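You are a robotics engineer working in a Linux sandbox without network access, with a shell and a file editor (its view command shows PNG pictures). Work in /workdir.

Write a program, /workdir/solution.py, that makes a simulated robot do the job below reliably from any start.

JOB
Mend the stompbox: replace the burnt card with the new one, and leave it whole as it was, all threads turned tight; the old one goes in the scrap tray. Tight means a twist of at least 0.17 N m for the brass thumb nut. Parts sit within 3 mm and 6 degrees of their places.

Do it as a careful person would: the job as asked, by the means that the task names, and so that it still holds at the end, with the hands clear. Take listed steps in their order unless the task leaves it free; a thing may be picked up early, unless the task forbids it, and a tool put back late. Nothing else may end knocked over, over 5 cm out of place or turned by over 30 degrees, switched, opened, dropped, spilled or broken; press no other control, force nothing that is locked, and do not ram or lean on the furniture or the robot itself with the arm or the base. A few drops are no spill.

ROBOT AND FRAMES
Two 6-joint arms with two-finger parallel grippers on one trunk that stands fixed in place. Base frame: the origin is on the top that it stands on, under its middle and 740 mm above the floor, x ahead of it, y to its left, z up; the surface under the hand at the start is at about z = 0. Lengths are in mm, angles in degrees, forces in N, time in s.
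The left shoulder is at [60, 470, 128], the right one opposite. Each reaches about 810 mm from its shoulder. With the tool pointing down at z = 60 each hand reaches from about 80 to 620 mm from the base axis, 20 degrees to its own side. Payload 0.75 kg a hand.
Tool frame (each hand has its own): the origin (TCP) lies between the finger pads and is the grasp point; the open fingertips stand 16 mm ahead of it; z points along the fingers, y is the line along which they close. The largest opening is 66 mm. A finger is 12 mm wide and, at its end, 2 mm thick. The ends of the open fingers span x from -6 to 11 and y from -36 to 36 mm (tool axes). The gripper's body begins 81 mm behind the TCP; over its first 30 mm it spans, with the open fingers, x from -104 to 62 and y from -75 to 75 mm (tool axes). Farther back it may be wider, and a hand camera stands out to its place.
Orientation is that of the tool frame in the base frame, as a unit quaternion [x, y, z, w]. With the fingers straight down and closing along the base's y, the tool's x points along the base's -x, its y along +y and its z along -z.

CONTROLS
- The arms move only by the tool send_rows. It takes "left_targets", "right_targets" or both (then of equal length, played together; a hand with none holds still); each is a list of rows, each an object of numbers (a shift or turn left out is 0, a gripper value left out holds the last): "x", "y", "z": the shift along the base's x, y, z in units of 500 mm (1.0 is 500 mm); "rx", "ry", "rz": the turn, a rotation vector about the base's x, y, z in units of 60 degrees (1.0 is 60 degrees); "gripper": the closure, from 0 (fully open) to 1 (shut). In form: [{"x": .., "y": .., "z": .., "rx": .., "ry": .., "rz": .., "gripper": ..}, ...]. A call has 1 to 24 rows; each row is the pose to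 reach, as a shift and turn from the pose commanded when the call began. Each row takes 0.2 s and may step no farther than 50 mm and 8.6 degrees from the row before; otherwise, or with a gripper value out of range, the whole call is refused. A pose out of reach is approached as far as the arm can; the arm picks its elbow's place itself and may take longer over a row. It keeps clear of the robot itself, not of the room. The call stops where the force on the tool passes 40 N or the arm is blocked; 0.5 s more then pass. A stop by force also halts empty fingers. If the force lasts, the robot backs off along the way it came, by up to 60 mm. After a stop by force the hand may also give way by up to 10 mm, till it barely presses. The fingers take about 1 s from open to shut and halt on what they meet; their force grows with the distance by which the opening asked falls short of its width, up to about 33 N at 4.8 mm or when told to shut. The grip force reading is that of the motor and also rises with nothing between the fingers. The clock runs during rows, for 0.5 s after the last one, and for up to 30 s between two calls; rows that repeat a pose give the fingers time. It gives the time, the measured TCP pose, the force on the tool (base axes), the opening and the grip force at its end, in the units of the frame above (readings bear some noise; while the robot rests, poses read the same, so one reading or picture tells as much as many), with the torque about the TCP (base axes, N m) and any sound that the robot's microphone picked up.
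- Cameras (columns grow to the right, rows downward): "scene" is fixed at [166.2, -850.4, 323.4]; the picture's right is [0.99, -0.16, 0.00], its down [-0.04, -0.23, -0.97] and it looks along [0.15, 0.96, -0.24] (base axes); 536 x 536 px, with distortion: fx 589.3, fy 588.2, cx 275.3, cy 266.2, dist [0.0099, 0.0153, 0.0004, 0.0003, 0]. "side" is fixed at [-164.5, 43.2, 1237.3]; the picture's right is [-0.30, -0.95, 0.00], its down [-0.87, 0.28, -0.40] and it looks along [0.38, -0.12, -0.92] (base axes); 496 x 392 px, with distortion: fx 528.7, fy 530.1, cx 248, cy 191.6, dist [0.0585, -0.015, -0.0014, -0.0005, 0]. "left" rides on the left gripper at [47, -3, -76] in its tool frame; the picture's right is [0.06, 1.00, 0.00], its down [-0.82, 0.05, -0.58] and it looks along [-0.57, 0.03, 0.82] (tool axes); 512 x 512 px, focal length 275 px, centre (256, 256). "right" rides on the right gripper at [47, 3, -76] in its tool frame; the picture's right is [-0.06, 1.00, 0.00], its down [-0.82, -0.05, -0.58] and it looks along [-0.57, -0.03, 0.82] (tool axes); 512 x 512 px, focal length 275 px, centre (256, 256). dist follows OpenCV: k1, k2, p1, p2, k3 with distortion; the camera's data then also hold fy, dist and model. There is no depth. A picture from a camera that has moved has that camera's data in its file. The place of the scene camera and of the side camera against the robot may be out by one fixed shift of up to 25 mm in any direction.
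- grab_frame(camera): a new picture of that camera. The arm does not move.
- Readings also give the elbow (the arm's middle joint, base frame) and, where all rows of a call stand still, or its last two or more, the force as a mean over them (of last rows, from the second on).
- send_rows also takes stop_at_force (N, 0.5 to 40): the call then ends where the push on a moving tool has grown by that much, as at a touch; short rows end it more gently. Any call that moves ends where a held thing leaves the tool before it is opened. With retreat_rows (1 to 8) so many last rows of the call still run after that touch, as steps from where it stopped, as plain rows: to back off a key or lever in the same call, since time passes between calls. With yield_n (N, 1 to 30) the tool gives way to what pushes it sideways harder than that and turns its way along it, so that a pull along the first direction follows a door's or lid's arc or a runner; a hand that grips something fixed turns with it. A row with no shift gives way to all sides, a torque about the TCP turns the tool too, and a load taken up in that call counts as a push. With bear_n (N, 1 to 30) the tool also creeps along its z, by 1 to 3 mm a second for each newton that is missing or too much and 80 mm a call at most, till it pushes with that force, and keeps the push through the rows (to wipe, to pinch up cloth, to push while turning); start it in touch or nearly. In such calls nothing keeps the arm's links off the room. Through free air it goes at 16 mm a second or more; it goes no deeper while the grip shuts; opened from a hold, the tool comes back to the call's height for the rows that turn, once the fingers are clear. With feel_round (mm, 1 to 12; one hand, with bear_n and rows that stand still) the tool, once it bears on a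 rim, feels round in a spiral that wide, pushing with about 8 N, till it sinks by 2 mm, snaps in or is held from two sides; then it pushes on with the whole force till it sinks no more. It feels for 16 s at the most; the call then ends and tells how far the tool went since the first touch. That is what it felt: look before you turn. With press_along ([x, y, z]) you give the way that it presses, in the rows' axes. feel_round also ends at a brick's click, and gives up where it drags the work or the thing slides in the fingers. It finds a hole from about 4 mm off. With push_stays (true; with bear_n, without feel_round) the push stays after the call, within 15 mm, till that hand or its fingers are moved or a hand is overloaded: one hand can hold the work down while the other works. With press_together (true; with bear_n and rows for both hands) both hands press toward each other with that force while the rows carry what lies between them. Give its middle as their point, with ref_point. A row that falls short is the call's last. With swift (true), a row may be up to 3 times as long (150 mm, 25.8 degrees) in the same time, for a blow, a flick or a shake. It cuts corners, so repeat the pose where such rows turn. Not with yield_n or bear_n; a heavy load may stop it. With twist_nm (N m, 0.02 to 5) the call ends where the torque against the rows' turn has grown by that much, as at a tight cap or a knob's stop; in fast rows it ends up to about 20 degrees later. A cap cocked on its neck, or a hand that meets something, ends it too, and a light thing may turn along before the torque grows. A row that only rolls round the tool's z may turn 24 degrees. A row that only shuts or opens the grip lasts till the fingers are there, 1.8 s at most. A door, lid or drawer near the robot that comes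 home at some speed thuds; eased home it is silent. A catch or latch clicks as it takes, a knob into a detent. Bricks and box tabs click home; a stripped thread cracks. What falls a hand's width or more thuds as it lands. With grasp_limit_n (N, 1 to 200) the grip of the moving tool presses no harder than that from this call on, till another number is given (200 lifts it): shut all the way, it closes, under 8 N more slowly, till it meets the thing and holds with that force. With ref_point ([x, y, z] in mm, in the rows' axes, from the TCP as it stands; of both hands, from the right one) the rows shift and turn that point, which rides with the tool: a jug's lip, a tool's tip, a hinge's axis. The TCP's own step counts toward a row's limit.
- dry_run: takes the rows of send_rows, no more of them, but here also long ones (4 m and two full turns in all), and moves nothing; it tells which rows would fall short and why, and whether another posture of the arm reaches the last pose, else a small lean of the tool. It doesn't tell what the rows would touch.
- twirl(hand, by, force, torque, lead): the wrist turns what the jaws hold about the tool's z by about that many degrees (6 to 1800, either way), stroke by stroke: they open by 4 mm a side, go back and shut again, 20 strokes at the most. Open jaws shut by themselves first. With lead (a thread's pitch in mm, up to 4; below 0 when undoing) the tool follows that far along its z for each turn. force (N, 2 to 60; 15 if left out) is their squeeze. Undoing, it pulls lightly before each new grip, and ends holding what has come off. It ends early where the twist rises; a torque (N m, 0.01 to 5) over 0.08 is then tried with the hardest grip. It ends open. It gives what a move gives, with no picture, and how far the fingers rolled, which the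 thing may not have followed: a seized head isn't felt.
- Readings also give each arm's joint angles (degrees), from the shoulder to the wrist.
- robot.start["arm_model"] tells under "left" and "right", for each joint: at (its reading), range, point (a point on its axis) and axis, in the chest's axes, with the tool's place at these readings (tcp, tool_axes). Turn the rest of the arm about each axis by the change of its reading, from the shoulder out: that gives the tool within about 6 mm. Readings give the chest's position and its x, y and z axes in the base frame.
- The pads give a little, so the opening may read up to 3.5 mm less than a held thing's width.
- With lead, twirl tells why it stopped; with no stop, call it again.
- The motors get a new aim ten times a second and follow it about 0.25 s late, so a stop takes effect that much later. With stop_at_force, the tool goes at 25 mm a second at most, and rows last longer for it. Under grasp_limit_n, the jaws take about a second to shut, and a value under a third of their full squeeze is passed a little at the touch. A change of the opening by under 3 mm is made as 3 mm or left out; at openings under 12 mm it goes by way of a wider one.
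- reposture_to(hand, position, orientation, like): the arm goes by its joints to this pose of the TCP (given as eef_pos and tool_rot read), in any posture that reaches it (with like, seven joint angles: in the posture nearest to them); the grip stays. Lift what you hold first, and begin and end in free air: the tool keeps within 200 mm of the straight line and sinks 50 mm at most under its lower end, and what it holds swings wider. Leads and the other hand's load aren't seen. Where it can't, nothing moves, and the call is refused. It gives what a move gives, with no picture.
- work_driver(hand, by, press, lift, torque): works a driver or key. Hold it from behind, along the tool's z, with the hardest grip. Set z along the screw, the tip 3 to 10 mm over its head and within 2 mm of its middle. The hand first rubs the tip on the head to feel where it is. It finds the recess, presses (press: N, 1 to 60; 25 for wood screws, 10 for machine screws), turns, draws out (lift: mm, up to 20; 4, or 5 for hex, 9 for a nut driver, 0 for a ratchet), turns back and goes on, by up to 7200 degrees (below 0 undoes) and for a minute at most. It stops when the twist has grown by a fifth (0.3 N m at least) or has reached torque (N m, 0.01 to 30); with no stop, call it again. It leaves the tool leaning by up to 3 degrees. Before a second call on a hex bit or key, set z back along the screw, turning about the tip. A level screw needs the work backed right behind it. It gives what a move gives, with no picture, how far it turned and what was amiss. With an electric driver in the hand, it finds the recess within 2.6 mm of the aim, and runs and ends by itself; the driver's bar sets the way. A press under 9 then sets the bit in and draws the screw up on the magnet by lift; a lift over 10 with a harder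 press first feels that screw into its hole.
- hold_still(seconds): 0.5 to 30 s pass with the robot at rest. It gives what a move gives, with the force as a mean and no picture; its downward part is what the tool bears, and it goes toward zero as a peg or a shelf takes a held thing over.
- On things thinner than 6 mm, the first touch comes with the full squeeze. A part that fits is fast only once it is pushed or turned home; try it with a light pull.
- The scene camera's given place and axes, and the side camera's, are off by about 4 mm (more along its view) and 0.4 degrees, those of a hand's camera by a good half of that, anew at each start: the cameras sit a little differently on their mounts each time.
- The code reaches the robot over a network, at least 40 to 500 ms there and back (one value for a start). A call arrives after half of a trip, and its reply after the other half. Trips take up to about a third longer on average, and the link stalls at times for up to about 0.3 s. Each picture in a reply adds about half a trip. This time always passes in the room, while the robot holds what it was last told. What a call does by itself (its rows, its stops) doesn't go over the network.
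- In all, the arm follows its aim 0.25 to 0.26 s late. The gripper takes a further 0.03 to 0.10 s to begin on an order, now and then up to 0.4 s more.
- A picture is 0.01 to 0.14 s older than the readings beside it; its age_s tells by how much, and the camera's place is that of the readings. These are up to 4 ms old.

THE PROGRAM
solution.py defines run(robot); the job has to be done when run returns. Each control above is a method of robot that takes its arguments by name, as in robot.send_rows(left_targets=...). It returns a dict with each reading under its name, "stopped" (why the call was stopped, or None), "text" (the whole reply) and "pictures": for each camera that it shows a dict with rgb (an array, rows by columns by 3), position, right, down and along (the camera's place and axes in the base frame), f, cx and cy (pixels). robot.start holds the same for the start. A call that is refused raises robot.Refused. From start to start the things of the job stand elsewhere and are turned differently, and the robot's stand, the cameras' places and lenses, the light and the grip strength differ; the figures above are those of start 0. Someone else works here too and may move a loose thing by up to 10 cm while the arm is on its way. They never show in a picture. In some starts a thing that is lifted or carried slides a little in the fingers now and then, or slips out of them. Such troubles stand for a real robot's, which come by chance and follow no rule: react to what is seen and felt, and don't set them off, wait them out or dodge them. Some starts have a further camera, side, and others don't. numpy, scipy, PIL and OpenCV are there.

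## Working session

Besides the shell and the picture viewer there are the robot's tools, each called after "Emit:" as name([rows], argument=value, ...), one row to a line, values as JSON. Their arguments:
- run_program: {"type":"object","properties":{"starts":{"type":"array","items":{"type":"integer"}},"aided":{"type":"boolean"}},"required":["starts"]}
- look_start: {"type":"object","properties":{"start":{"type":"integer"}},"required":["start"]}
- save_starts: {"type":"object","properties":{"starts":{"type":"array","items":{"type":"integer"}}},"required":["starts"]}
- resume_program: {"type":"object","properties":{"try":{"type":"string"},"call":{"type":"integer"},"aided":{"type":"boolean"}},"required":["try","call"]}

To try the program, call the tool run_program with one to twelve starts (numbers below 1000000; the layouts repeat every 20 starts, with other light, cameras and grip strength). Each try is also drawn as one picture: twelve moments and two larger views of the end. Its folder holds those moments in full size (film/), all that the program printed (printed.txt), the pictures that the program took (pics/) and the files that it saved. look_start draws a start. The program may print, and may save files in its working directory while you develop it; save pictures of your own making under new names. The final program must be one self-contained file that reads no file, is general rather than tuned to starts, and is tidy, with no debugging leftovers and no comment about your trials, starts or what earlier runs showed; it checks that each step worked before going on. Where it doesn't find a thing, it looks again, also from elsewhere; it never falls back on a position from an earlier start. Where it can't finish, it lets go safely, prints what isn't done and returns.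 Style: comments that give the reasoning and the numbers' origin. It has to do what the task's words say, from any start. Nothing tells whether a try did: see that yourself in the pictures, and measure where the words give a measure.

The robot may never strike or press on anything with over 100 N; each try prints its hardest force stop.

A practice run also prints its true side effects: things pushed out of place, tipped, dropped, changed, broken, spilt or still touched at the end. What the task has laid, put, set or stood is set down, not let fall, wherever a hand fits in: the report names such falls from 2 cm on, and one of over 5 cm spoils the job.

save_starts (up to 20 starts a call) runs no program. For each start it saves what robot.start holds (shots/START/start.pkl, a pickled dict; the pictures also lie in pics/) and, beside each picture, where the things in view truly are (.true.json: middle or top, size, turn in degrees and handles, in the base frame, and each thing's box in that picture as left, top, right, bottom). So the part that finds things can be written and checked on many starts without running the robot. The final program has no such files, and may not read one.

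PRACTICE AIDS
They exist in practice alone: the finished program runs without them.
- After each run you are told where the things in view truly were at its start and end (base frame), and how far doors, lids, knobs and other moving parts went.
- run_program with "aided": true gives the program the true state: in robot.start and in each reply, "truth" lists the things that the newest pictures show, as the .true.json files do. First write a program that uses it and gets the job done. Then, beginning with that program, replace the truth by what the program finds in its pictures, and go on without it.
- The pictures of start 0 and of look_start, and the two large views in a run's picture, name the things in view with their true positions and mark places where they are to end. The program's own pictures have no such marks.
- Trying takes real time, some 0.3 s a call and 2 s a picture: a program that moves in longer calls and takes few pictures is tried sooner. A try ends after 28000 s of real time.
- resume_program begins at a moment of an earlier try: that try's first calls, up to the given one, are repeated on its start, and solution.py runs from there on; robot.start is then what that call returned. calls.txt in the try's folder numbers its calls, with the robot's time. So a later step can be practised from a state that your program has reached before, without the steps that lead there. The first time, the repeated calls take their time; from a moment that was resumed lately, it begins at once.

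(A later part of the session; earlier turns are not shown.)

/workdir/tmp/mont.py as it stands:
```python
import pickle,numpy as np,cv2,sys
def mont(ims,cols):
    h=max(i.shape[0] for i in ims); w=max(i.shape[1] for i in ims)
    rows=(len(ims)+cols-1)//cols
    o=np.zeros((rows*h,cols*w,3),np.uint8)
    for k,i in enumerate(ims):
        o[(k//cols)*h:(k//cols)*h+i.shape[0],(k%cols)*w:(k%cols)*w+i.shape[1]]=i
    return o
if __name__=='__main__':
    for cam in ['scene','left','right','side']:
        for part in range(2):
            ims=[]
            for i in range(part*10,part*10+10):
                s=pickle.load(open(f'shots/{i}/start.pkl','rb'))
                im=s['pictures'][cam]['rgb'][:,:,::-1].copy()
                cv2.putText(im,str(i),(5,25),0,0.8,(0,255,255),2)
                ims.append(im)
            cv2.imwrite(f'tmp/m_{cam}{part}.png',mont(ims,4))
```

View /workdir/tmp/m_left0.png

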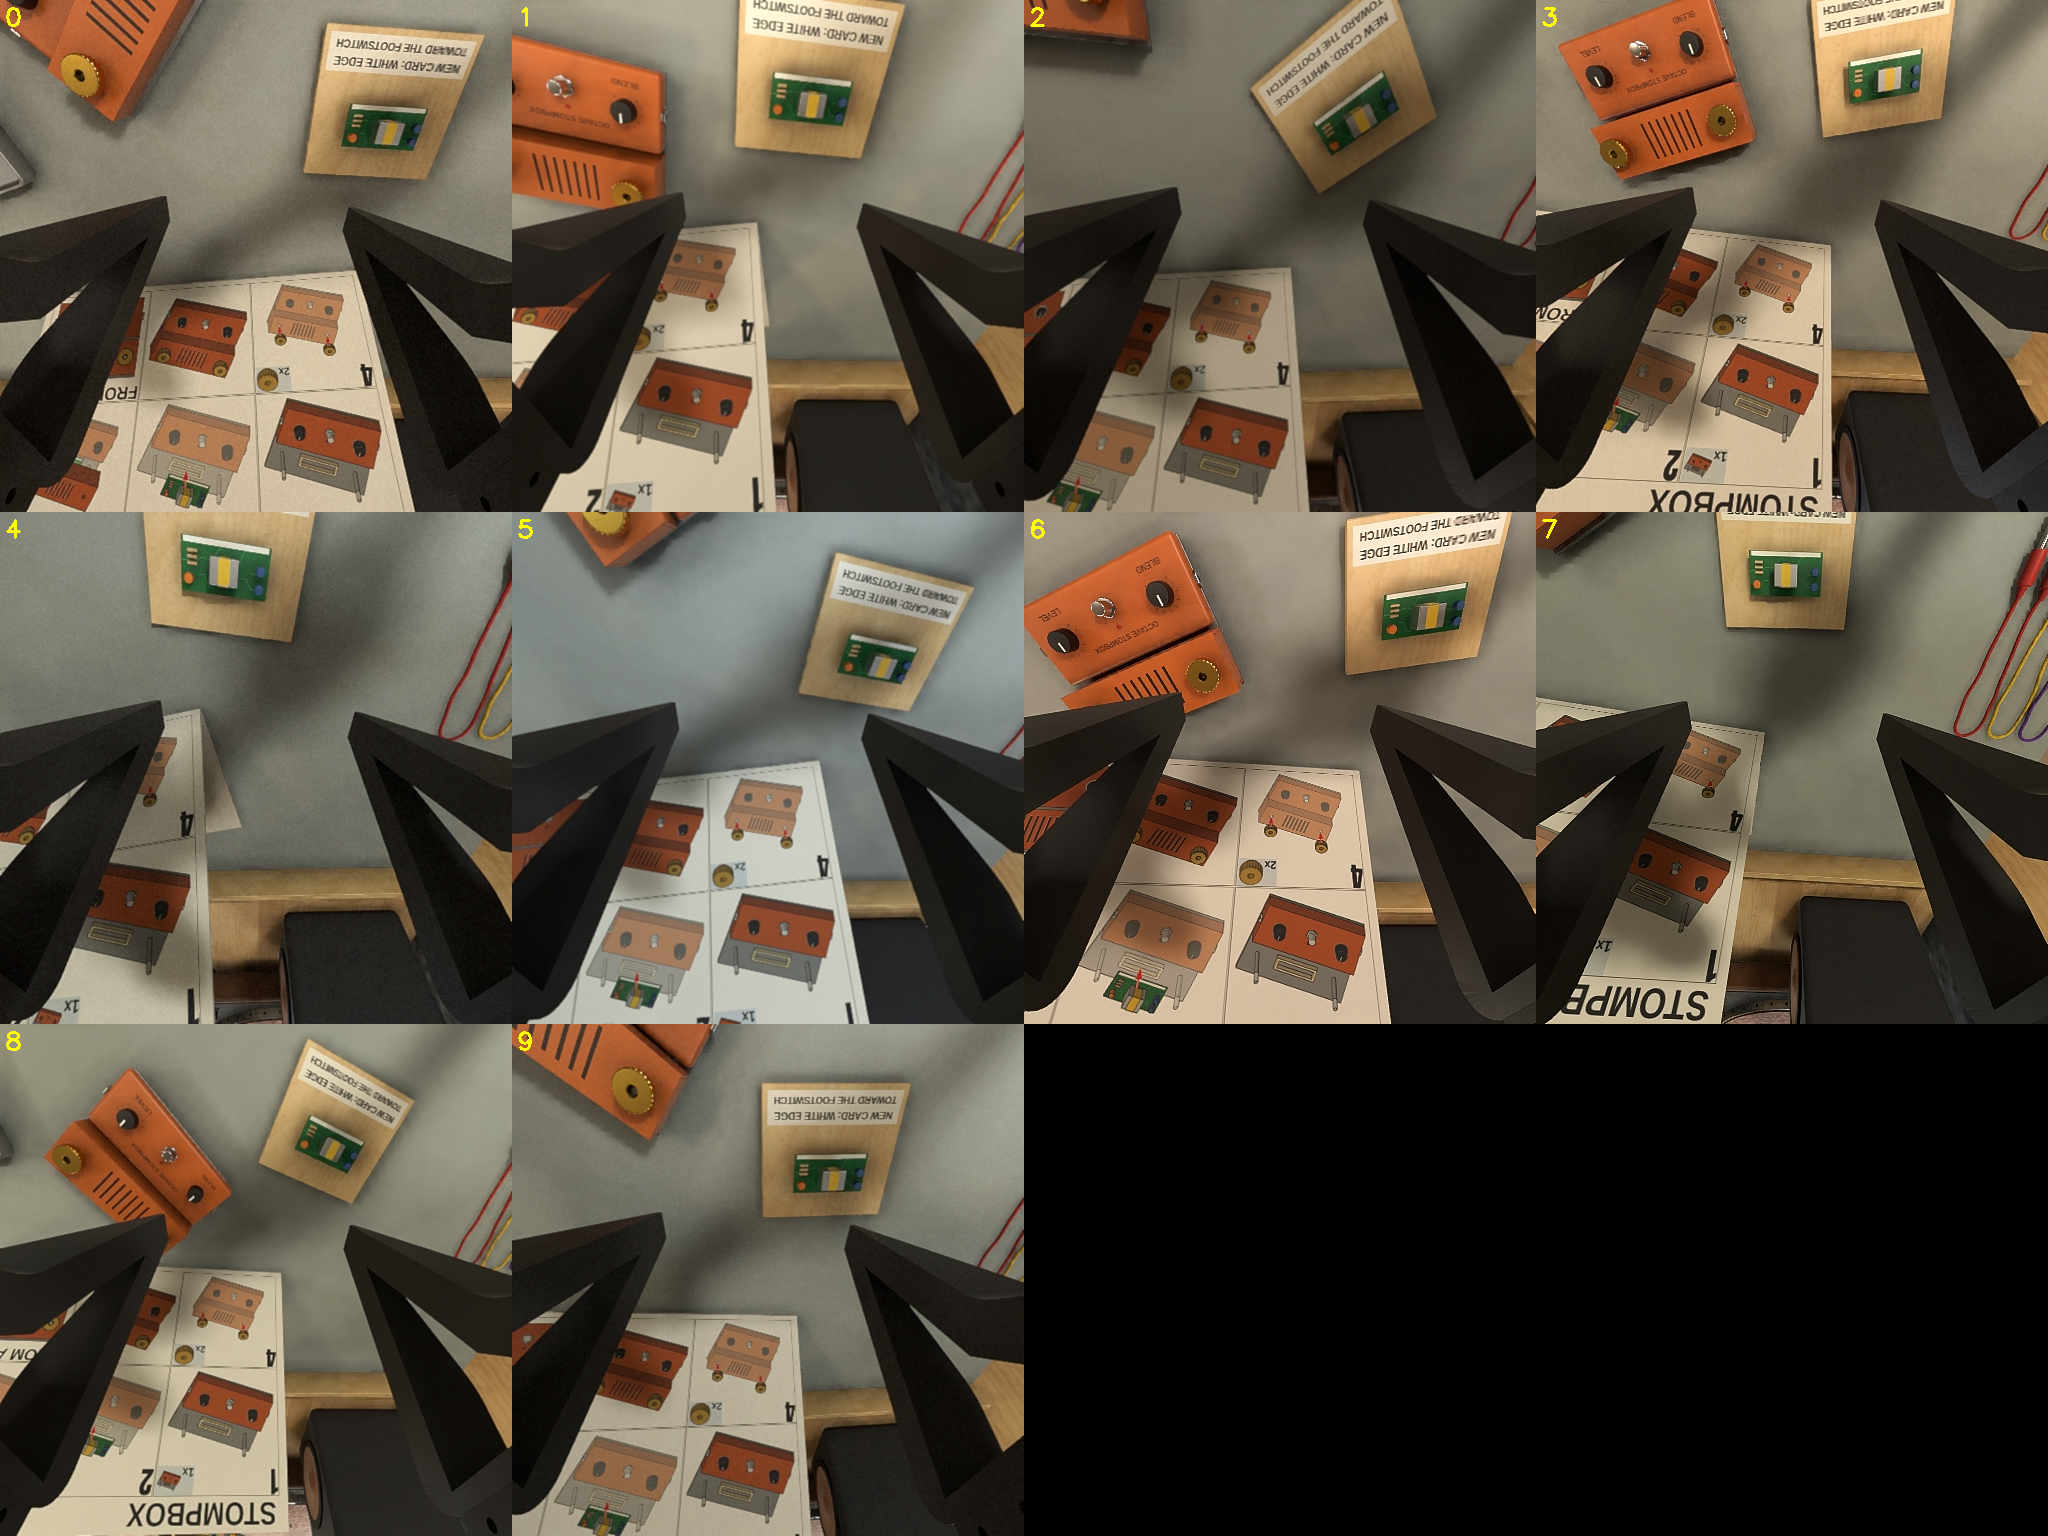

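View /workdir/tmp/m_scene0.png

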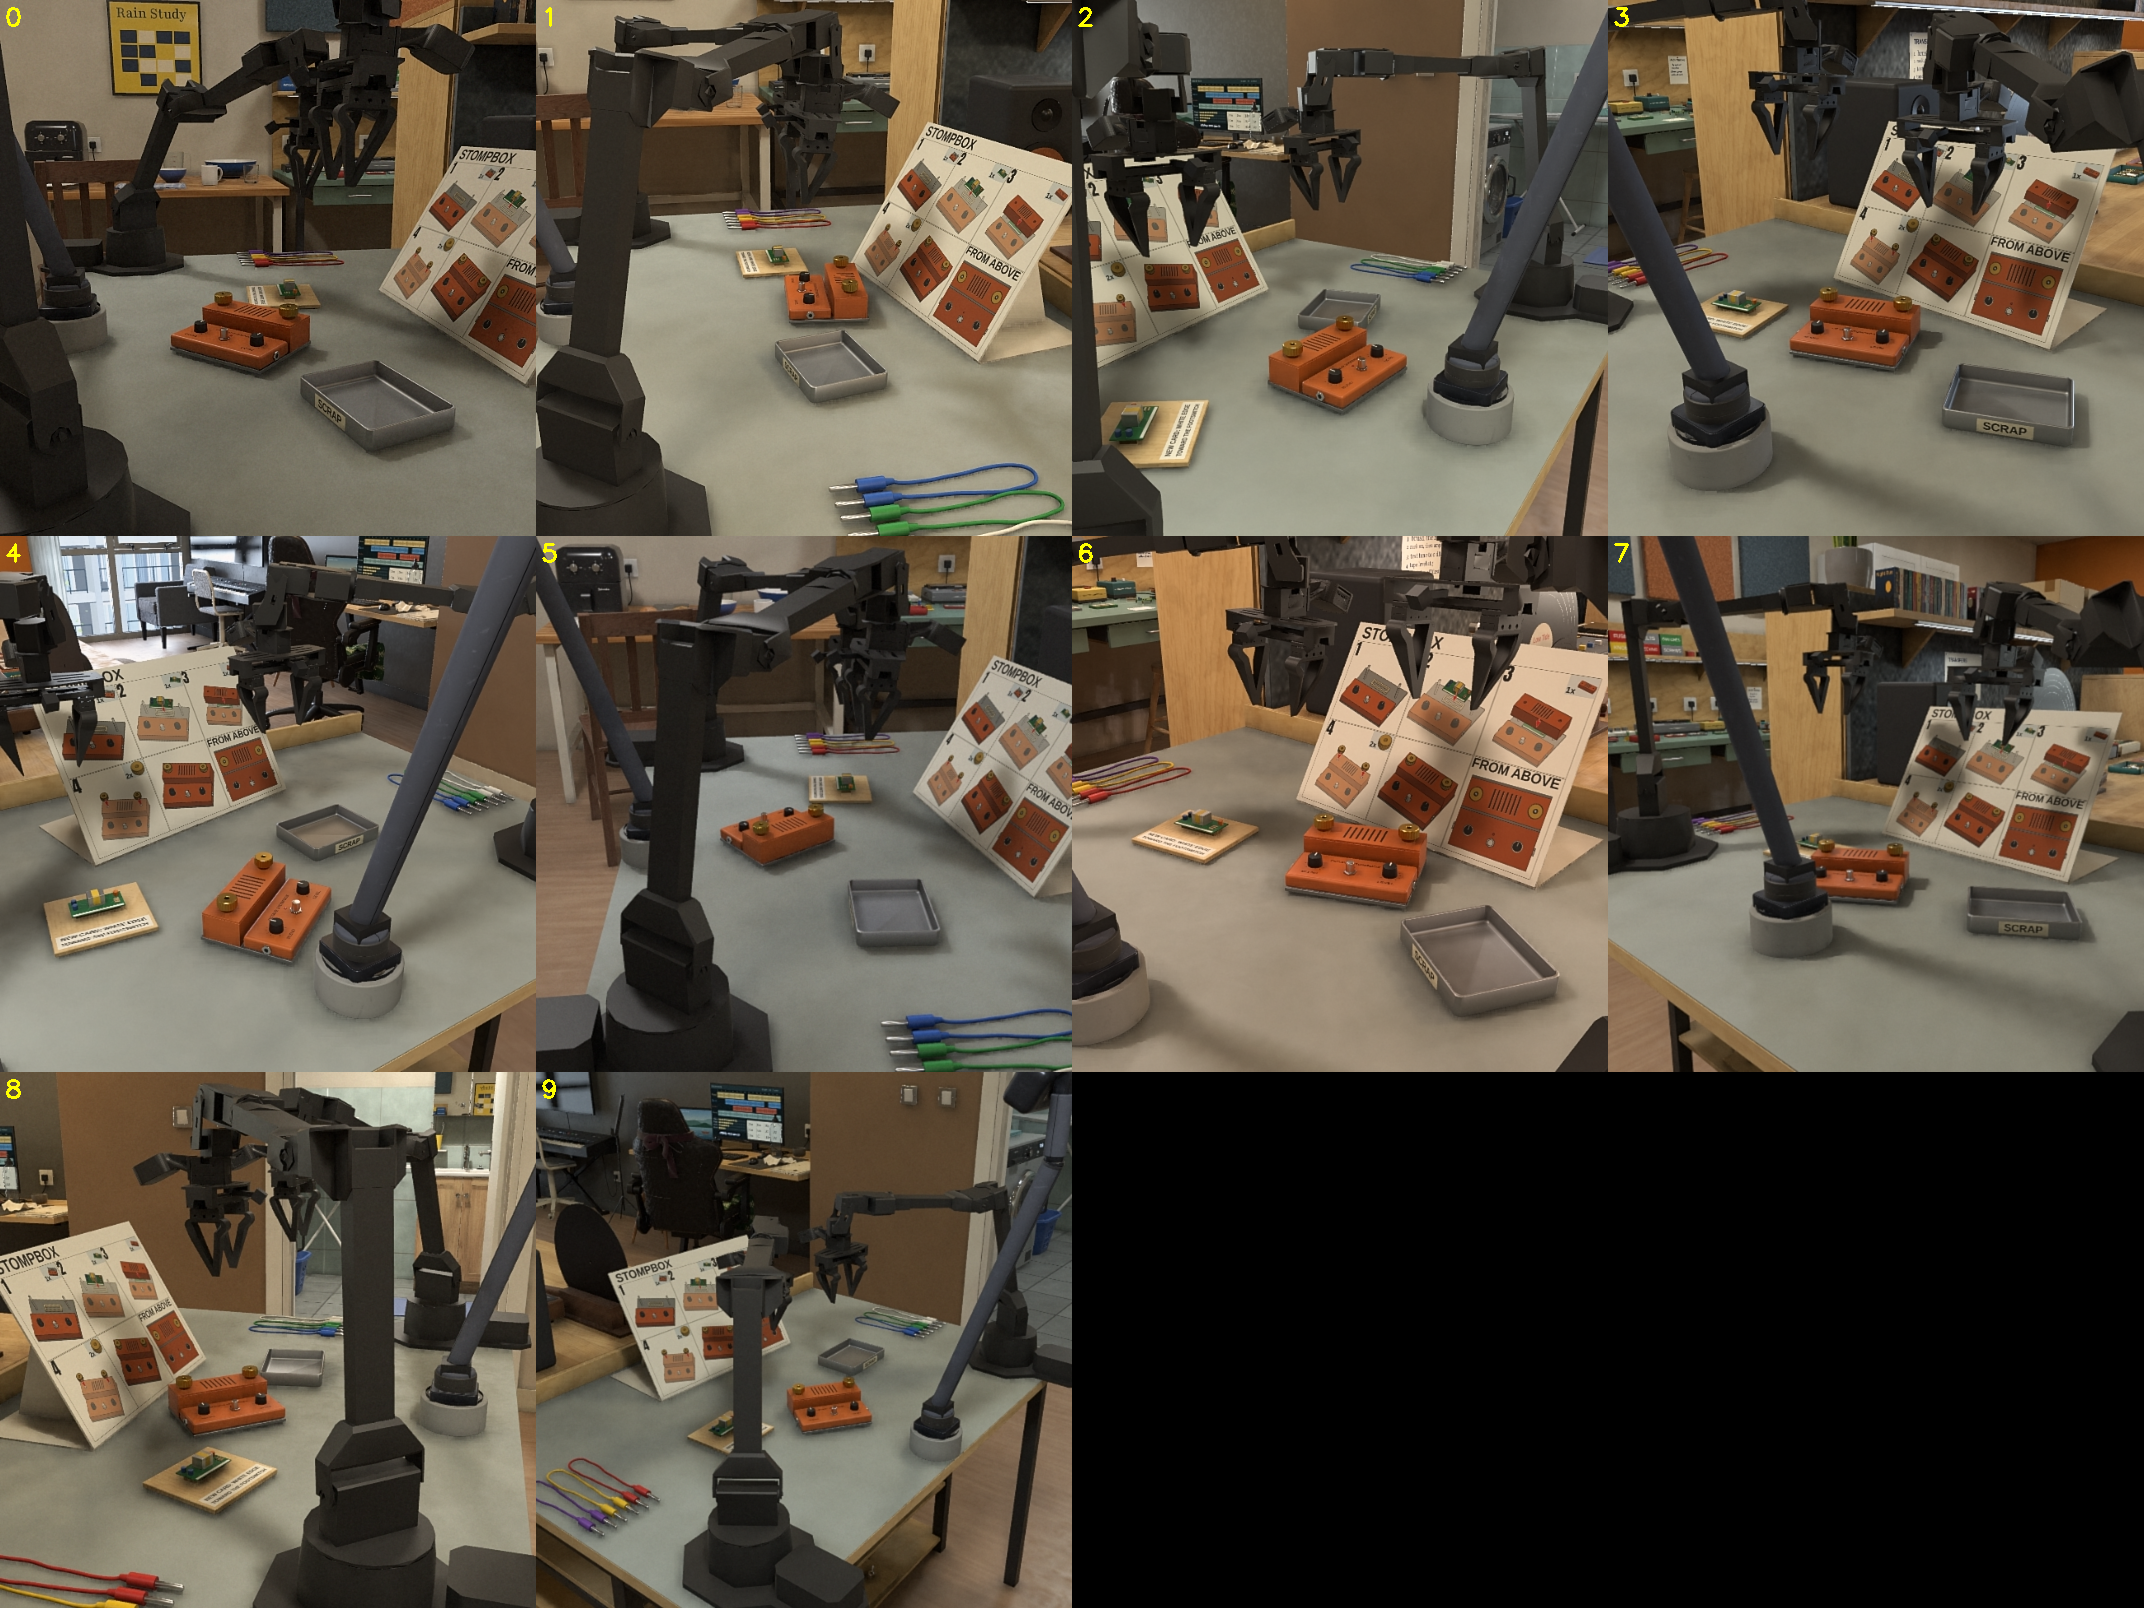

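```bash
cd /workdir; python3 -c "
import pickle,cv2,numpy as np
s=pickle.load(open('shots/6/start.pkl','rb'))
a=s['pictures']['scene']['rgb'][70:360,210:536,::-1]
a=cv2.resize(a,None,fx=3.4,fy=3.4,interpolation=cv2.INTER_CUBIC)
b=s['pictures']['left']['rgb'][240:512,60:400,::-1][::-1,::-1]
b=cv2.resize(b,None,fx=3,fy=3,interpolation=cv2.INTER_CUBIC)
import sys; sys.path.insert(0,'tmp')
from mont import mont
cv2.imwrite('tmp/z.png',mont([a,b],2))
"
```

```text
(no output)
```

View /workdir/tmp/z.png

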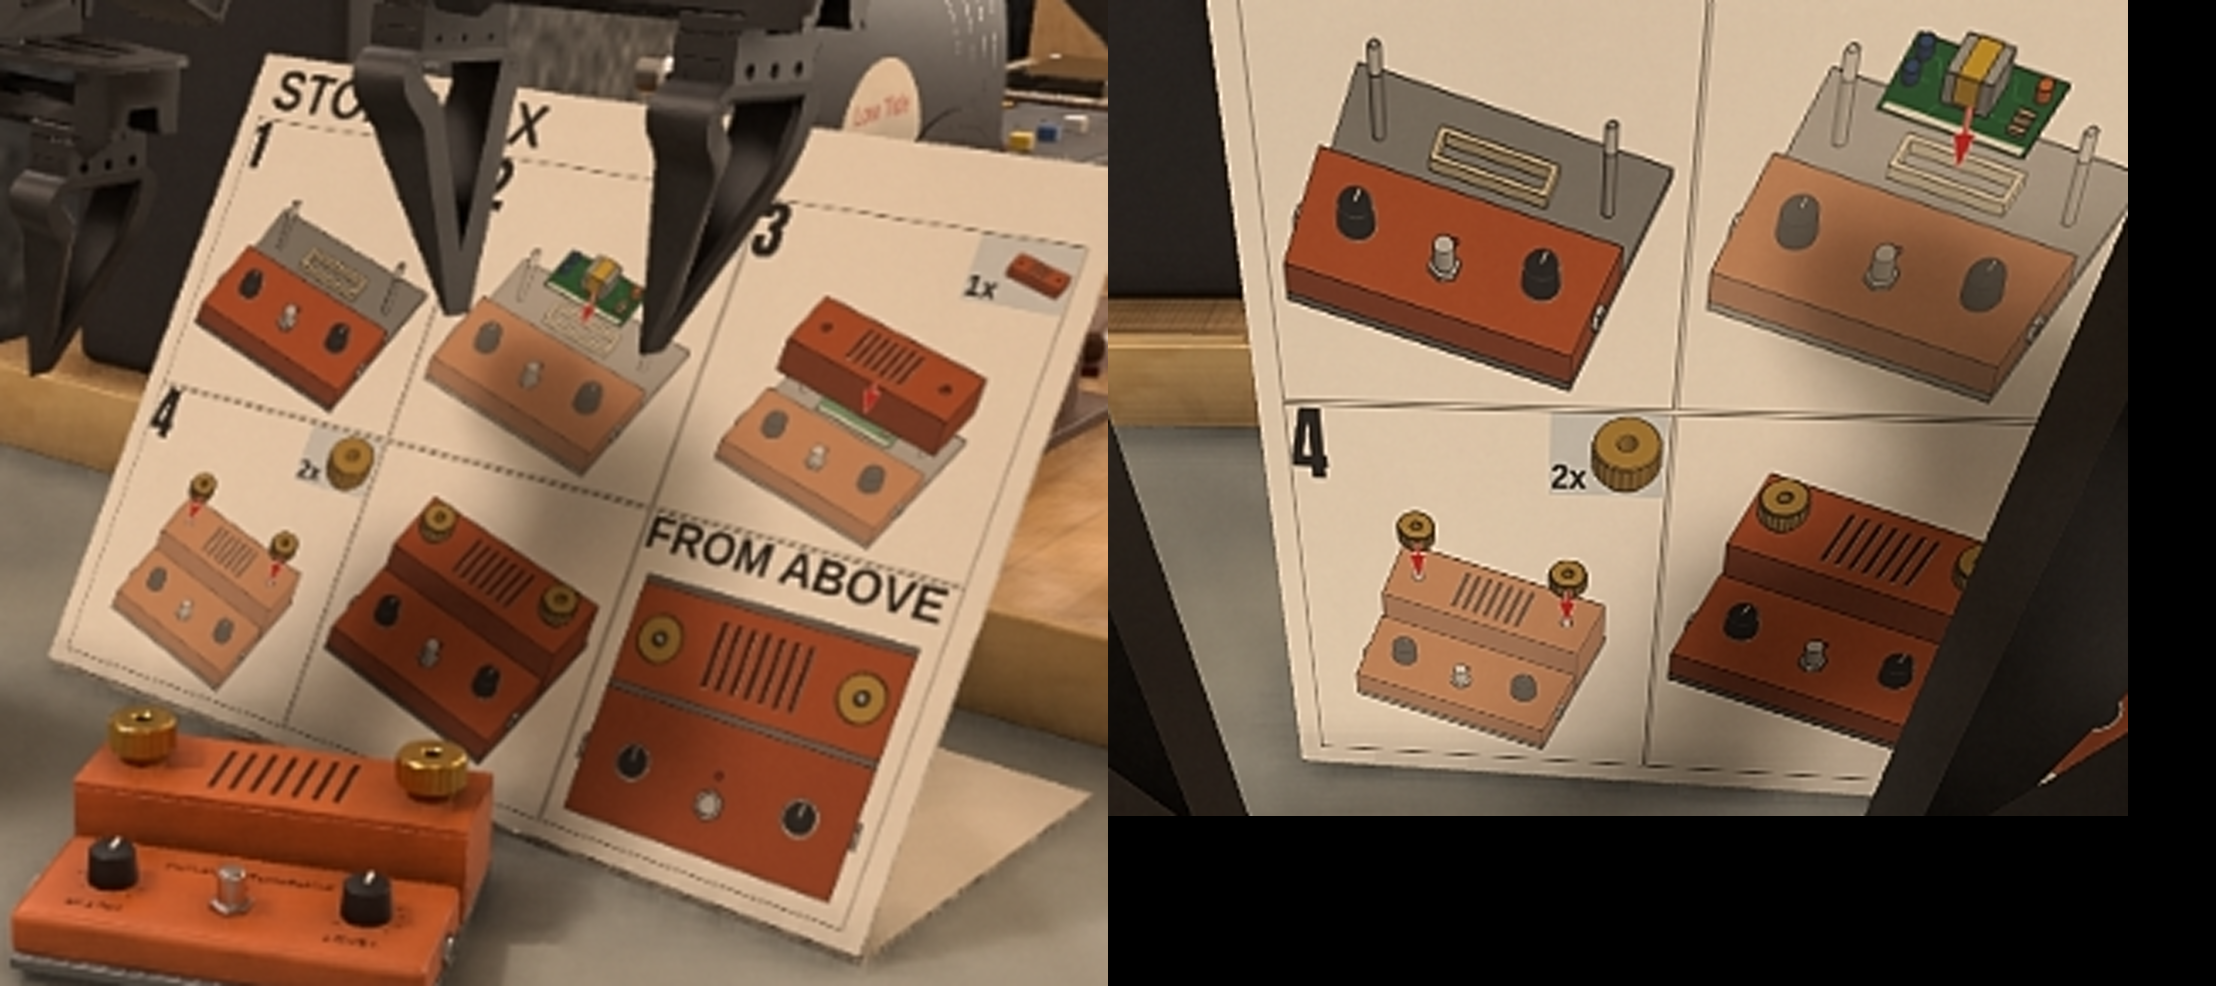

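```bash
cd /workdir; cat > solution.py <<'E'
import numpy as np, time, pickle, os
from scipy.spatial.transform import Rotation as Rot
def run(robot):
    s=robot.start
    print(os.getcwd(), os.listdir('.'), [a for a in dir(robot) if not a.startswith('_')])
    print(s.keys()); print(s['truth'])
    t=time.time()
    r=robot.send_rows(left_targets=[{'z':-0.02*i,'x':-0.04*i} for i in range(1,4)])
    print(time.time()-t, r.keys(), list(r['pictures'])); print(r['text'])
    t=time.time()
    r=robot.grab_frame(camera='left')
    print(time.time()-t, r.keys(), list(r['pictures'])); print(r['text'])
    t=time.time()
    r=robot.hold_still(seconds=0.5)
    print(time.time()-t, r.keys(), list(r['pictures'])); print(r['text'])
    t=time.time()
    r=robot.dry_run(left_targets=[{'z':-0.02*i,'x':0.1*i} for i in range(1,8)])
    print(time.time()-t, r.keys()); print(r['text'])
    import inspect
    for n in ['send_rows','twirl','reposture_to']:
        try: print(n, inspect.signature(getattr(robot,n)), getattr(robot,n).__doc__)
        except Exception as e: print(e)
E
```

```text
(no output)
```

Emit:
run_program(starts=[0], aided=true)

```text
start 0: the program ran to its end; ended at 3 s after 4 calls; force stops 0; side effects: none; picture: runs/002_start0/film.png
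truly, at the start (base frame, mm): stompbox middle [238.0, -70.0, 29.0], turned -42.0 degrees; stompbox cover middle [260.0, -45.0, 28.0], turned -42.0 degrees; new card middle [344.0, 157.0, 22.0], turned -94.0 degrees; brass thumb nut middle [219.0, -8.0, 55.0], turned -42.0 degrees; brass thumb nut middle [302.0, -83.0, 55.0], turned -42.0 degrees; scrap tray top [361.0, -273.0, 4.0], turned -73.0 degrees; spares board middle [332.0, 158.0, 8.0], turned -94.0 degrees; scrap tray middle [361.0, -273.0, 13.0], turned -73.0 degrees; stompbox leaflet middle [633.0, -27.0, 133.0], turned -85.0 degrees; blue synth plug middle [320.0, -506.0, 7.0], turned -90.0 degrees; blue synth plug middle [320.0, -531.0, 7.0], turned -90.0 degrees; blue synth lead middle [436.0, -518.0, 2.0]; green synth plug middle [320.0, -552.0, 7.0], turned -90.0 degrees; green synth plug middle [320.0, -577.0, 7.0], turned -90.0 degrees; green synth lead middle [436.0, -564.0, 2.0]; red synth plug middle [320.0, 405.0, 7.0], turned -90.0 degrees
truly, at the end (base frame, mm): stompbox middle [238.0, -70.0, 29.0], turned -42.0 degrees; stompbox cover middle [260.0, -45.0, 28.0], turned -42.0 degrees; new card middle [344.0, 157.0, 22.0], turned -94.0 degrees; brass thumb nut middle [219.0, -8.0, 55.0], turned -42.0 degrees; brass thumb nut middle [302.0, -83.0, 55.0], turned -42.0 degrees; scrap tray top [361.0, -273.0, 4.0], turned -73.0 degrees; spares board middle [332.0, 158.0, 8.0], turned -94.0 degrees; scrap tray middle [361.0, -273.0, 13.0], turned -73.0 degrees; blue synth plug middle [320.0, -506.0, 7.0], turned -90.0 degrees; stompbox leaflet middle [633.0, -27.0, 133.0], turned -85.0 degrees; blue synth plug middle [320.0, -531.0, 7.0], turned -90.0 degrees; blue synth lead middle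 [436.0, -518.0, 2.0]; green synth plug middle [320.0, -552.0, 7.0], turned -90.0 degrees; green synth plug middle [320.0, -577.0, 7.0], turned -90.0 degrees; red synth plug middle [320.0, 405.0, 7.0], turned -90.0 degrees; green synth lead middle [436.0, -564.0, 2.0]
s', 'right_elbow', "left joints allow a turn about the tool's z of", 'chest position', 'chest axes', 'truth', 'pictures']) []
t: 1.2
left_eef_pos: [290.6, 41.1, 182.4]
left_tool_rot: [0.005, 1.0, 0.016, -0.008]
left_ft_force: [7.8, -11.9, 3.4]
left_torque: [0.08, 0.02, -0.07]
left_grip_width: 66.1
left_finger_force: 0.1
left_joint angles: [61.7, 28.4, 0.0, 58.1, 0.0, 95.6, 61.1]
left_elbow: [151.9, 297.9, 364.0]
right_eef_pos: [327.7, -258.8, 262.9]
right_tool_rot: [-0.001, 1.0, -0.005, -0.009]
right_ft_force: [0.9, 1.6, 1.1]
right_torque: [-0.07, -0.02, -0.02]
right_grip_width: 66.1
right_finger_force: 0.1
right_joint angles: [38.2, -2.4, 0.0, 86.2, 0.2, 97.4, 38.1]
right_elbow: [96.9, -441.0, 429.9]
left joints allow a turn about the tool's z of: [230.0, -110.0]
chest position: [0.1, 0.0, 128.3]
chest axes: [[1.0, 0.0, 0.0], [0.0, 1.0, 0.0], [0.0, 0.0, 1.0]]
0.7806200981140137 dict_keys(['stopped', 'text', 'taken', 'truth', 'pictures']) ['left']
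taken
0.9281449317932129 dict_keys(['stopped', 'text', 't', 'left_eef_pos', 'left_tool_rot', 'left_ft_force', 'left_mean force', 'left_torque', 'left_grip_width', 'left_finger_force', 'left_joint angles', 'left_elbow', 'right_eef_pos', 'right_tool_rot', 'right_ft_force', 'right_mean force', 'right_torque', 'right_grip_width', 'right_finger_force', 'right_joint angles', 'right_elbow', 'chest position', 'chest axes', 'truth', 'pictures']) []
t: 2.4
left_eef_pos: [290.4, 41.4, 182.1]
left_tool_rot: [0.005, 1.0, 0.017, -0.009]
left_ft_force: [7.4, -12.1, 3.2]
left_mean force: [7.23, -12.88, 3.21]
left_torque: [0.08, 0.08, -0.02]
left_grip_width: 66.1
left_finger_force: 0.1
left_joint angles: [61.7, 28.3, 0.0, 58.3, 0.0, 95.5, 61.1]
left_elbow: [152.2, 299.1, 363.9]
right_eef_pos: [327.7, -258.9, 262.9]
right_tool_rot: [-0.001, 1.0, -0.005, -0.009]
right_ft_force: [0.2, 1.3, 1.6]
right_mean force: [0.27, 1.01, 0.68]
right_torque: [-0.06, -0.02, -0.04]
right_grip_width: 66.1
right_finger_force: 0.0
right_joint angles: [38.2, -2.4, 0.0, 86.2, 0.2, 97.4, 38.1]
right_elbow: [96.9, -441.0, 429.9]
chest position: [0.1, 0.0, 128.3]
chest axes: [[1.0, 0.0, 0.0], [0.0, 1.0, 0.0], [0.0, 0.0, 1.0]]
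0.23933911323547363 dict_keys(['stopped', 'text', 'left hand would fall short', 'truth', 'pictures'])
left hand would fall short: row 3, 4, 5, 6, 7 (row 3: the arm is stretched; short by 23.0 mm and 0.0 degrees; no clear posture reaches the last pose from here)
send_rows (**given) None
twirl (**given) None
reposture_to (**given) None
```

```bash
cd /workdir; ls -R runs/002_start0 | head -40; head -c 3000 runs/002_start0/printed.txt; cat runs/002_start0/calls.txt; ls runs
```

```text
runs/002_start0:
calls.txt
film
film.png
pics
printed.txt
solution.py

runs/002_start0/film:
00_0s.png
01_0s.png
02_0s.png
03_0s.png
04_0s.png
05_0s.png
06_3s.png
07_3s.png
08_3s.png
09_3s.png
10_3s.png
11_3s.png

runs/002_start0/pics:
000_left.json
000_left.png
000_right.json
000_right.png
000_scene.json
000_scene.png
000_side.json
000_side.png
002_left.json
002_left.png
/workdir/runs/002_start0 ['.link', 'solution.py', 'printed.txt', 'pics'] ['Refused', 'start']
dict_keys(['stopped', 'text', 't', 'left_eef_pos', 'left_tool_rot', 'left_ft_force', 'left_torque', 'left_grip_width', 'left_finger_force', 'left_joint angles', 'left_elbow', 'right_eef_pos', 'right_tool_rot', 'right_ft_force', 'right_torque', 'right_grip_width', 'right_finger_force', 'right_joint angles', 'right_elbow', 'chest position', 'chest axes', 'truth', 'pictures', 'arm_model'])
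[{'name': 'stompbox', 'centre': [238.0, -70.0, 29.0], 'size': [156.0, 126.0, 57.0], 'yaw': -42.0, 'tilt': 0, 'foot_top_z': [0.0, 57.0]}, {'name': 'stompbox cover', 'centre': [260.0, -45.0, 28.0], 'size': [150.0, 52.0, 38.0], 'yaw': -42.0, 'tilt': 0, 'foot_top_z': [9.0, 47.0]}, {'name': 'new card', 'centre': [344.0, 157.0, 22.0], 'size': [70.0, 36.0, 26.0], 'yaw': -94.0, 'tilt': 0, 'foot_top_z': [9.0, 35.0]}, {'name': 'brass thumb nut', 'centre': [219.0, -8.0, 55.0], 'size': [25.0, 25.0, 17.0], 'yaw': -42.0, 'tilt': 0, 'foot_top_z': [47.0, 64.0]}, {'name': 'brass thumb nut', 'centre': [302.0, -83.0, 55.0], 'size': [25.0, 25.0, 17.0], 'yaw': -42.0, 'tilt': 0, 'foot_top_z': [47.0, 64.0]}, {'name': 'scrap tray', 'top': [361.0, -273.0, 4.0], 'size': [128.0, 98.0], 'yaw': -73.0}, {'name': 'spares board', 'centre': [332.0, 158.0, 8.0], 'size': [130.0, 120.0, 15.0], 'yaw': -94.0, 'tilt': 0, 'foot_top_z': [0.0, 16.0]}, {'name': 'scrap tray', 'centre': [361.0, -273.0, 13.0], 'size': [140.0, 110.0, 25.0], 'yaw': -73.0, 'tilt': 0, 'foot_top_z': [0.0, 25.0]}, {'name': 'stompbox leaflet', 'centre': [633.0, -27.0, 133.0], 'size': [420.0, 193.0, 265.0], 'yaw': -85.0, 'tilt': 0, 'foot_top_z': [0.0, 265.0]}, {'name': 'blue synth plug', 'centre': [320.0, -506.0, 7.0], 'size': [14.0, 14.0, 70.0], 'yaw': -90.0, 'tilt': 90, 'foot_top_z': [0.0, 14.0]}, {'name': 'blue synth plug', 'centre': [320.0, -531.0, 7.0], 'size': [14.0, 14.0, 70.0], 'yaw': -90.0, 'tilt': 90, 'foot_top_z': [0.0, 14.0]}, {'name': 'blue synth lead', 'centre': [436.0, -518.0, 2.0], 'corners': [[504.0, -530.0, 2.0], [505.0, -504.0, 2.0], [353.0, -506.0, 7.0], [353.0, -531.0, 7.0]], 'top_z': 7.0}, {'name': 'green synth plug', 'centre': [320.0, -552.0, 7.0], 'size': [14.0, 14.0, 70.0], 'yaw': -90.0, 'tilt': 90, 'foot_top_z': [0.0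, 14.0]}, {'name': 'green synth plug', 'centre': [320.0, -577.0, 7.0], 'size': [14.0, 14.0, 70.0], 'yaw': -90.0, 'tilt': 90, 'foot_top_z': [0.0, 14.0]}, {'name': 'green synth lead', 'centre': [436.0, -564.0, 2.0], 'corners': [[511.0, -571.0, 2.0], [509.0, -553.0, 2.0], [353.0, -552.0, 7.0], [353.0, -577.0, 7.0]], 'top_z': 7.0}, {'name': 'red synth plug', 'centre': [320.0, 405.0, 7.0], 'size': [14.0, 14.0, 70.0], 'yaw': -90.0, 'tilt': 90, 'foot_top_z': [0.0, 14.0]}]
1.1135456562042236 dict_keys(['stopped', 'text', 't', 'left_eef_pos', 'left_tool_rot', 'left_ft_force', 'left_torque', 'left_grip_width', 'left_finger_force', 'left_joint angles', 'left_elbow', 'right_eef_pos', 'right_tool_rot', 'right_ft_forc1 1.2 s send_rows
2 1.3 s grab_frame
3 2.4 s hold_still
4 2.5 s dry_run
002_start0
```

```bash
cd /workdir; mkdir -p dev; cat > dev/base.py <<'E'
import numpy as np, time, pickle, os, json
from scipy.spatial.transform import Rotation as Rot
DOWN=np.diag([-1.,1.,-1.])
def Rz(a): return Rot.from_euler('z',a,degrees=True).as_matrix()
class Arm:
    def __init__(s,robot,hand,log):
        s.r=robot; s.h=hand; s.log=log; s.last=robot.start
        s.p=np.array(s.last[hand+'_eef_pos'],float); s.R=Rot.from_quat(s.last[hand+'_tool_rot']).as_matrix()
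        s.cp=s.p.copy(); s.cR=s.R.copy(); s.g=0
    def upd(s,r):
        s.last=r; s.p=np.array(r[s.h+'_eef_pos'],float); s.R=Rot.from_quat(r[s.h+'_tool_rot']).as_matrix()
        s.f=np.array(r[s.h+'_ft_force']); s.w=r[s.h+'_grip_width']; s.q=np.array(r[s.h+'_joint angles']); s.tq=np.array(r[s.h+'_torque'])
    def show(s,tag=''):
        e=Rot.from_matrix(s.R@s.cR.T).as_rotvec(degrees=True)
        print(tag,s.h,'t',s.last['t'],'p',s.p,'err',np.round(s.p-s.cp,1),np.round(e,1),'f',s.f,'tq',s.tq,'w',s.w,s.last[s.h+'_finger_force'],'q',s.q,s.last['stopped'] or '', {k:v for k,v in s.last.items() if not k.startswith(('left_','right_','chest','left joints','right joints')) and k not in('t','text','stopped','truth','pictures')} or '')
    def goto(s,p=None,R=None,g=None,step=30,astep=8,hold=0,**kw):
        p=s.cp if p is None else np.array(p,float); R=s.cR if R is None else R
        d=p-s.cp; rv=Rot.from_matrix(R@s.cR.T).as_rotvec(degrees=True)
        n=int(max(1,np.ceil(np.linalg.norm(d)/step),np.ceil(np.linalg.norm(rv)/astep)))
        k=0
        while k<n:
            m=min(24-hold,n-k)
            rows=[]
            for i in list(range(1,m+1))+[m]*(hold if k+m==n else 0):
                a=d*i/n/500; b=rv*i/n/60
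                row=dict(x=a[0],y=a[1],z=a[2],rx=b[0],ry=b[1],rz=b[2])
                if g is not None: row['gripper']=g
                rows.append({u:float(v) for u,v in row.items()})
            r=s.r.send_rows(**{s.h+'_targets':rows},**kw)
            s.upd(r); s.cp=s.cp+d*m/n; s.cR=Rot.from_rotvec(rv*m/n,degrees=True).as_matrix()@s.cR
            k+=m
            if r['stopped']:
                s.cp=s.p.copy(); break
        return r
    def pic(s,tag,cam=None):
        r=s.r.grab_frame(camera=cam or s.h); P=r['pictures'][cam or s.h]
        s.log.append(dict(tag=tag,hand=s.h,cam=cam or s.h,pic=P,p=s.p.copy(),R=s.R.copy(),cp=s.cp.copy(),cR=s.cR.copy(),q=np.array(s.last[s.h+'_joint angles']),w=s.last[s.h+'_grip_width'],f=s.last[s.h+'_ft_force'],truth=r.get('truth')))
        return P
def thing(r,name):
    return [t for t in r['truth'] if t['name']==name and 'centre' in t]
E
cat > dev/e1.py <<'E'
def run(robot):
    log=[]
    L=Arm(robot,'left',log); Rr=Arm(robot,'right',log)
    b=thing(robot.start,'stompbox')[0]; c=np.array(b['centre']); c[2]=0; yaw=b['yaw']
    def B(x,y,z): return c+Rz(yaw)@np.array([x,y,0])+[0,0,z]
    try:
      for A,O,park in ((L,Rr,[250,-330,230]),(Rr,L,[250,330,230])):
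        O.goto(park); O.show('park')
        for i,(x,y,z,a) in enumerate([(0,50,200,0),(0,33,150,0),(0,33,110,0),(-56,33,110,0),(-56,33,90,0),(56,33,90,0),(56,33,110,0),(56,33,110,30),(56,33,110,-30),(56,33,110,-60),(0,33,110,-90),(0,33,110,60),(0,33,110,90),(0,-20,110,0),(0,33,200,0)]):
            A.goto(B(x,y,z),Rz(yaw+90+a)@DOWN); A.show(str(i)); A.pic(str((x,y,z,a)))
        if A is L:
            n=thing(robot.start,'new card')[0]
            for z,a in ((200,0),(110,0),(70,0),(70,90),(70,-90),(200,0)):
                A.goto([n['centre'][0],n['centre'][1],z],Rz(n['yaw']+90+a)@DOWN); A.show('card'); A.pic('card'+str((z,a)))
    finally:
        pickle.dump(log,open('log.pkl','wb'))
E
cat dev/base.py dev/e1.py > solution.py
```

```text
(no output)
```

Emit:
run_program(starts=[3], aided=true)

```text
start 3: the program ran to its end; ended at 105 s after 74 calls; force stops 0; side effects: none; picture: runs/003_start3/film.png
truly, at the start (base frame, mm): stompbox middle [282.0, 59.0, 29.0], turned -70.0 degrees; stompbox cover middle [313.0, 71.0, 28.0], turned -70.0 degrees; new card middle [246.0, 276.0, 22.0], turned -76.0 degrees; brass thumb nut middle [294.0, 123.0, 55.0], turned -70.0 degrees; brass thumb nut middle [332.0, 18.0, 55.0], turned -70.0 degrees; scrap tray top [261.0, -188.0, 4.0], turned -68.0 degrees; stompbox leaflet middle [533.0, 42.0, 133.0], turned -93.0 degrees; scrap tray middle [261.0, -188.0, 13.0], turned -68.0 degrees; spares board middle [235.0, 273.0, 8.0], turned -76.0 degrees; red synth plug middle [220.0, 506.0, 7.0], turned -90.0 degrees; red synth lead middle [336.0, 518.0, 2.0]; blue synth lead middle [336.0, -418.0, 2.0]; blue synth plug middle [220.0, -406.0, 7.0], turned -90.0 degrees; red synth plug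 middle [220.0, 530.0, 7.0], turned -90.0 degrees
truly, at the end (base frame, mm): stompbox middle [282.0, 59.0, 29.0], turned -70.0 degrees; stompbox cover middle [313.0, 71.0, 28.0], turned -70.0 degrees; new card middle [246.0, 276.0, 22.0], turned -76.0 degrees; brass thumb nut middle [294.0, 123.0, 55.0], turned -70.0 degrees; brass thumb nut middle [332.0, 18.0, 55.0], turned -70.0 degrees; scrap tray top [261.0, -188.0, 4.0], turned -68.0 degrees; spares board middle [235.0, 273.0, 8.0], turned -76.0 degrees; stompbox leaflet middle [533.0, 42.0, 133.0], turned -93.0 degrees; scrap tray middle [261.0, -188.0, 13.0], turned -68.0 degrees; red synth plug middle [220.0, 506.0, 7.0], turned -90.0 degrees; red synth plug middle [220.0, 530.0, 7.0], turned -90.0 degrees; red synth lead middle [336.0, 518.0, 2.0]; yellow synth plug middle [220.0, 552.0, 7.0], turned -90.0 degrees; yellow synth plug middle [220.0, 577.0, 7.0], turned -90.0 degrees; yellow synth lead middle [336.0, 564.0, 2.0]; purple synth plug middle [220.0, 598.0, 7.0], turned -90.0 degrees
etched; short by 15.0 mm and 1.0 degrees)'}
1 right t 70.2 p [299.8  -1.5 148.7] err [-13.2 -71.8  -1.3] [-0.8  0.8 -3.4] f [ 8.5 16.1  2.5] tq [-0.02 -0.01  0.04] w 66.0 0.1 q [62.8 37.7  0.  48.5  0.3 94.8 46.3]  
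2 right t 72.2 p [298.6  -3.6 108.7] err [-14.4 -73.9  -1.3] [-0.7  0.7 -3.7] f [ 8.2 14.3  1.9] tq [-0.09  0.01  0.05] w 66.0 0.0 q [62.8 37.   0.  57.4  0.3 86.6 46.4]  
3 right t 74.1 p [276.   46.4 114.9] err [-17.9 -76.5   4.9] [-0.3  0.4 -3.3] f [ -7.3 -16.   -3.5] tq [-0.04 -0.01  0.09] w 66.0 0.2 q [67.2 48.   0.  36.3  0.3 96.2 50.5]  
4 right t 75.9 p [277.2  49.4  94.1] err [-16.7 -73.5   4.1] [-0.1  0.3 -3.4] f [2.8 7.7 2.8] tq [-0.08  0.07  0.03] w 66.0 0.1 q [67.2 48.3  0.  39.7  0.3 92.1 50.6]  
5 right t 78.2 p [315.6 -54.7  89.9] err [-16.6 -72.4  -0.1] [-0.6  0.7 -3.7] f [ 6.4 11.5 -0.1] tq [-0.07 -0.01 -0.06] w 66.0 0.0 q [58.3 29.3  0.  74.3  0.3 77.2 41.9]  
6 right t 80.1 p [313.  -58.6 106.6] err [-19.2 -76.3  -3.4] [-1.2  1.1 -3.7] f [-0.5 -0.7 -4.9] tq [ 0.03 -0.1  -0.06] w 66.0 0.0 q [58.3 28.2  0.  72.9  0.4 80.6 41.8]  
7 right t 82.6 p [312.7 -57.5 109.9] err [-19.5 -75.2  -0.1] [-0.9  1.6 -3.7] f [-3.2 -3.5 -3.8] tq [ 0.05 -0.08 -0.07] w 66.0 0.1 q [58.1 28.2  0.  72.3  1.  81.1 11.6]  
8 right t 85.8 p [317.3 -56.8 110.4] err [-14.9 -74.5   0.4] [-0.6  0.3 -3.1] f [ 8.  10.3  1. ] tq [-0.04  0.13  0.07] w 66.0 0.1 q [58.1 28.1  0.  72.4  0.  80.1 71.2]  
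9 right t 88.1 p [317.1 -57.9 110.5] err [-15.1 -75.6   0.5] [-1.2 -0.2 -3.2] f [ 2.4  2.6 -2.2] tq [ 0.1  -0.01  0.07] w 66.0 0.1 q [ 58.4  28.1   0.   72.4  -0.8  80.4 101.7]  
10 right t 90.4 p [298.5  -6.5 115.8] err [-14.5 -76.8   5.8] [-1.7 -0.6 -3.3] f [ -6.4 -13.1  -2.8] tq [0.07 0.01 0.1 ] w 66.0 0.0 q [ 63.3  36.5   0.   57.1  -1.3  87.7 136.7]  
11 right t 95.7 p [293.7  -5.1 112.5] err [-19.3 -75.4   2.5] [-0.8  1.7 -3.7] f [-3.7 -6.5 -2.1] tq [-0.1   0.04 -0.08] w 66.0 0.0 q [ 62.9  36.5   0.   57.5   1.2  87.5 -13.6]  
12 right t 98.1 p [294.1  -4.6 115.8] err [-18.9 -74.9   5.8] [-1.1  1.9 -3.9] f [ -7.5 -12.   -3.5] tq [ 0.12  0.03 -0.06] w 66.0 0.1 q [ 62.8  36.8   0.   56.5   1.2  88.4 -43.4]  
13 right t 102.2 p [249.4 -22.1 111.5] err [-13.8 -74.3   1.5] [-0.4  0.5 -3.6] f [ 5.9 12.1  1.1] tq [-0.07  0.03  0.07] w 66.0 0.0 q [67.  28.   0.  72.3  0.3 80.4 50.3]  
14 right t 104.5 p [296.8  -1.5 206.4] err [-16.2 -71.8   6.4] [-0.1  0.3 -3.6] f [ -7.3 -14.4  -7. ] tq [-0.03 -0.03 -0.1 ] w 66.0 0.0 q [ 63.1  39.9   0.   33.5   0.3 106.8  46.8]
```

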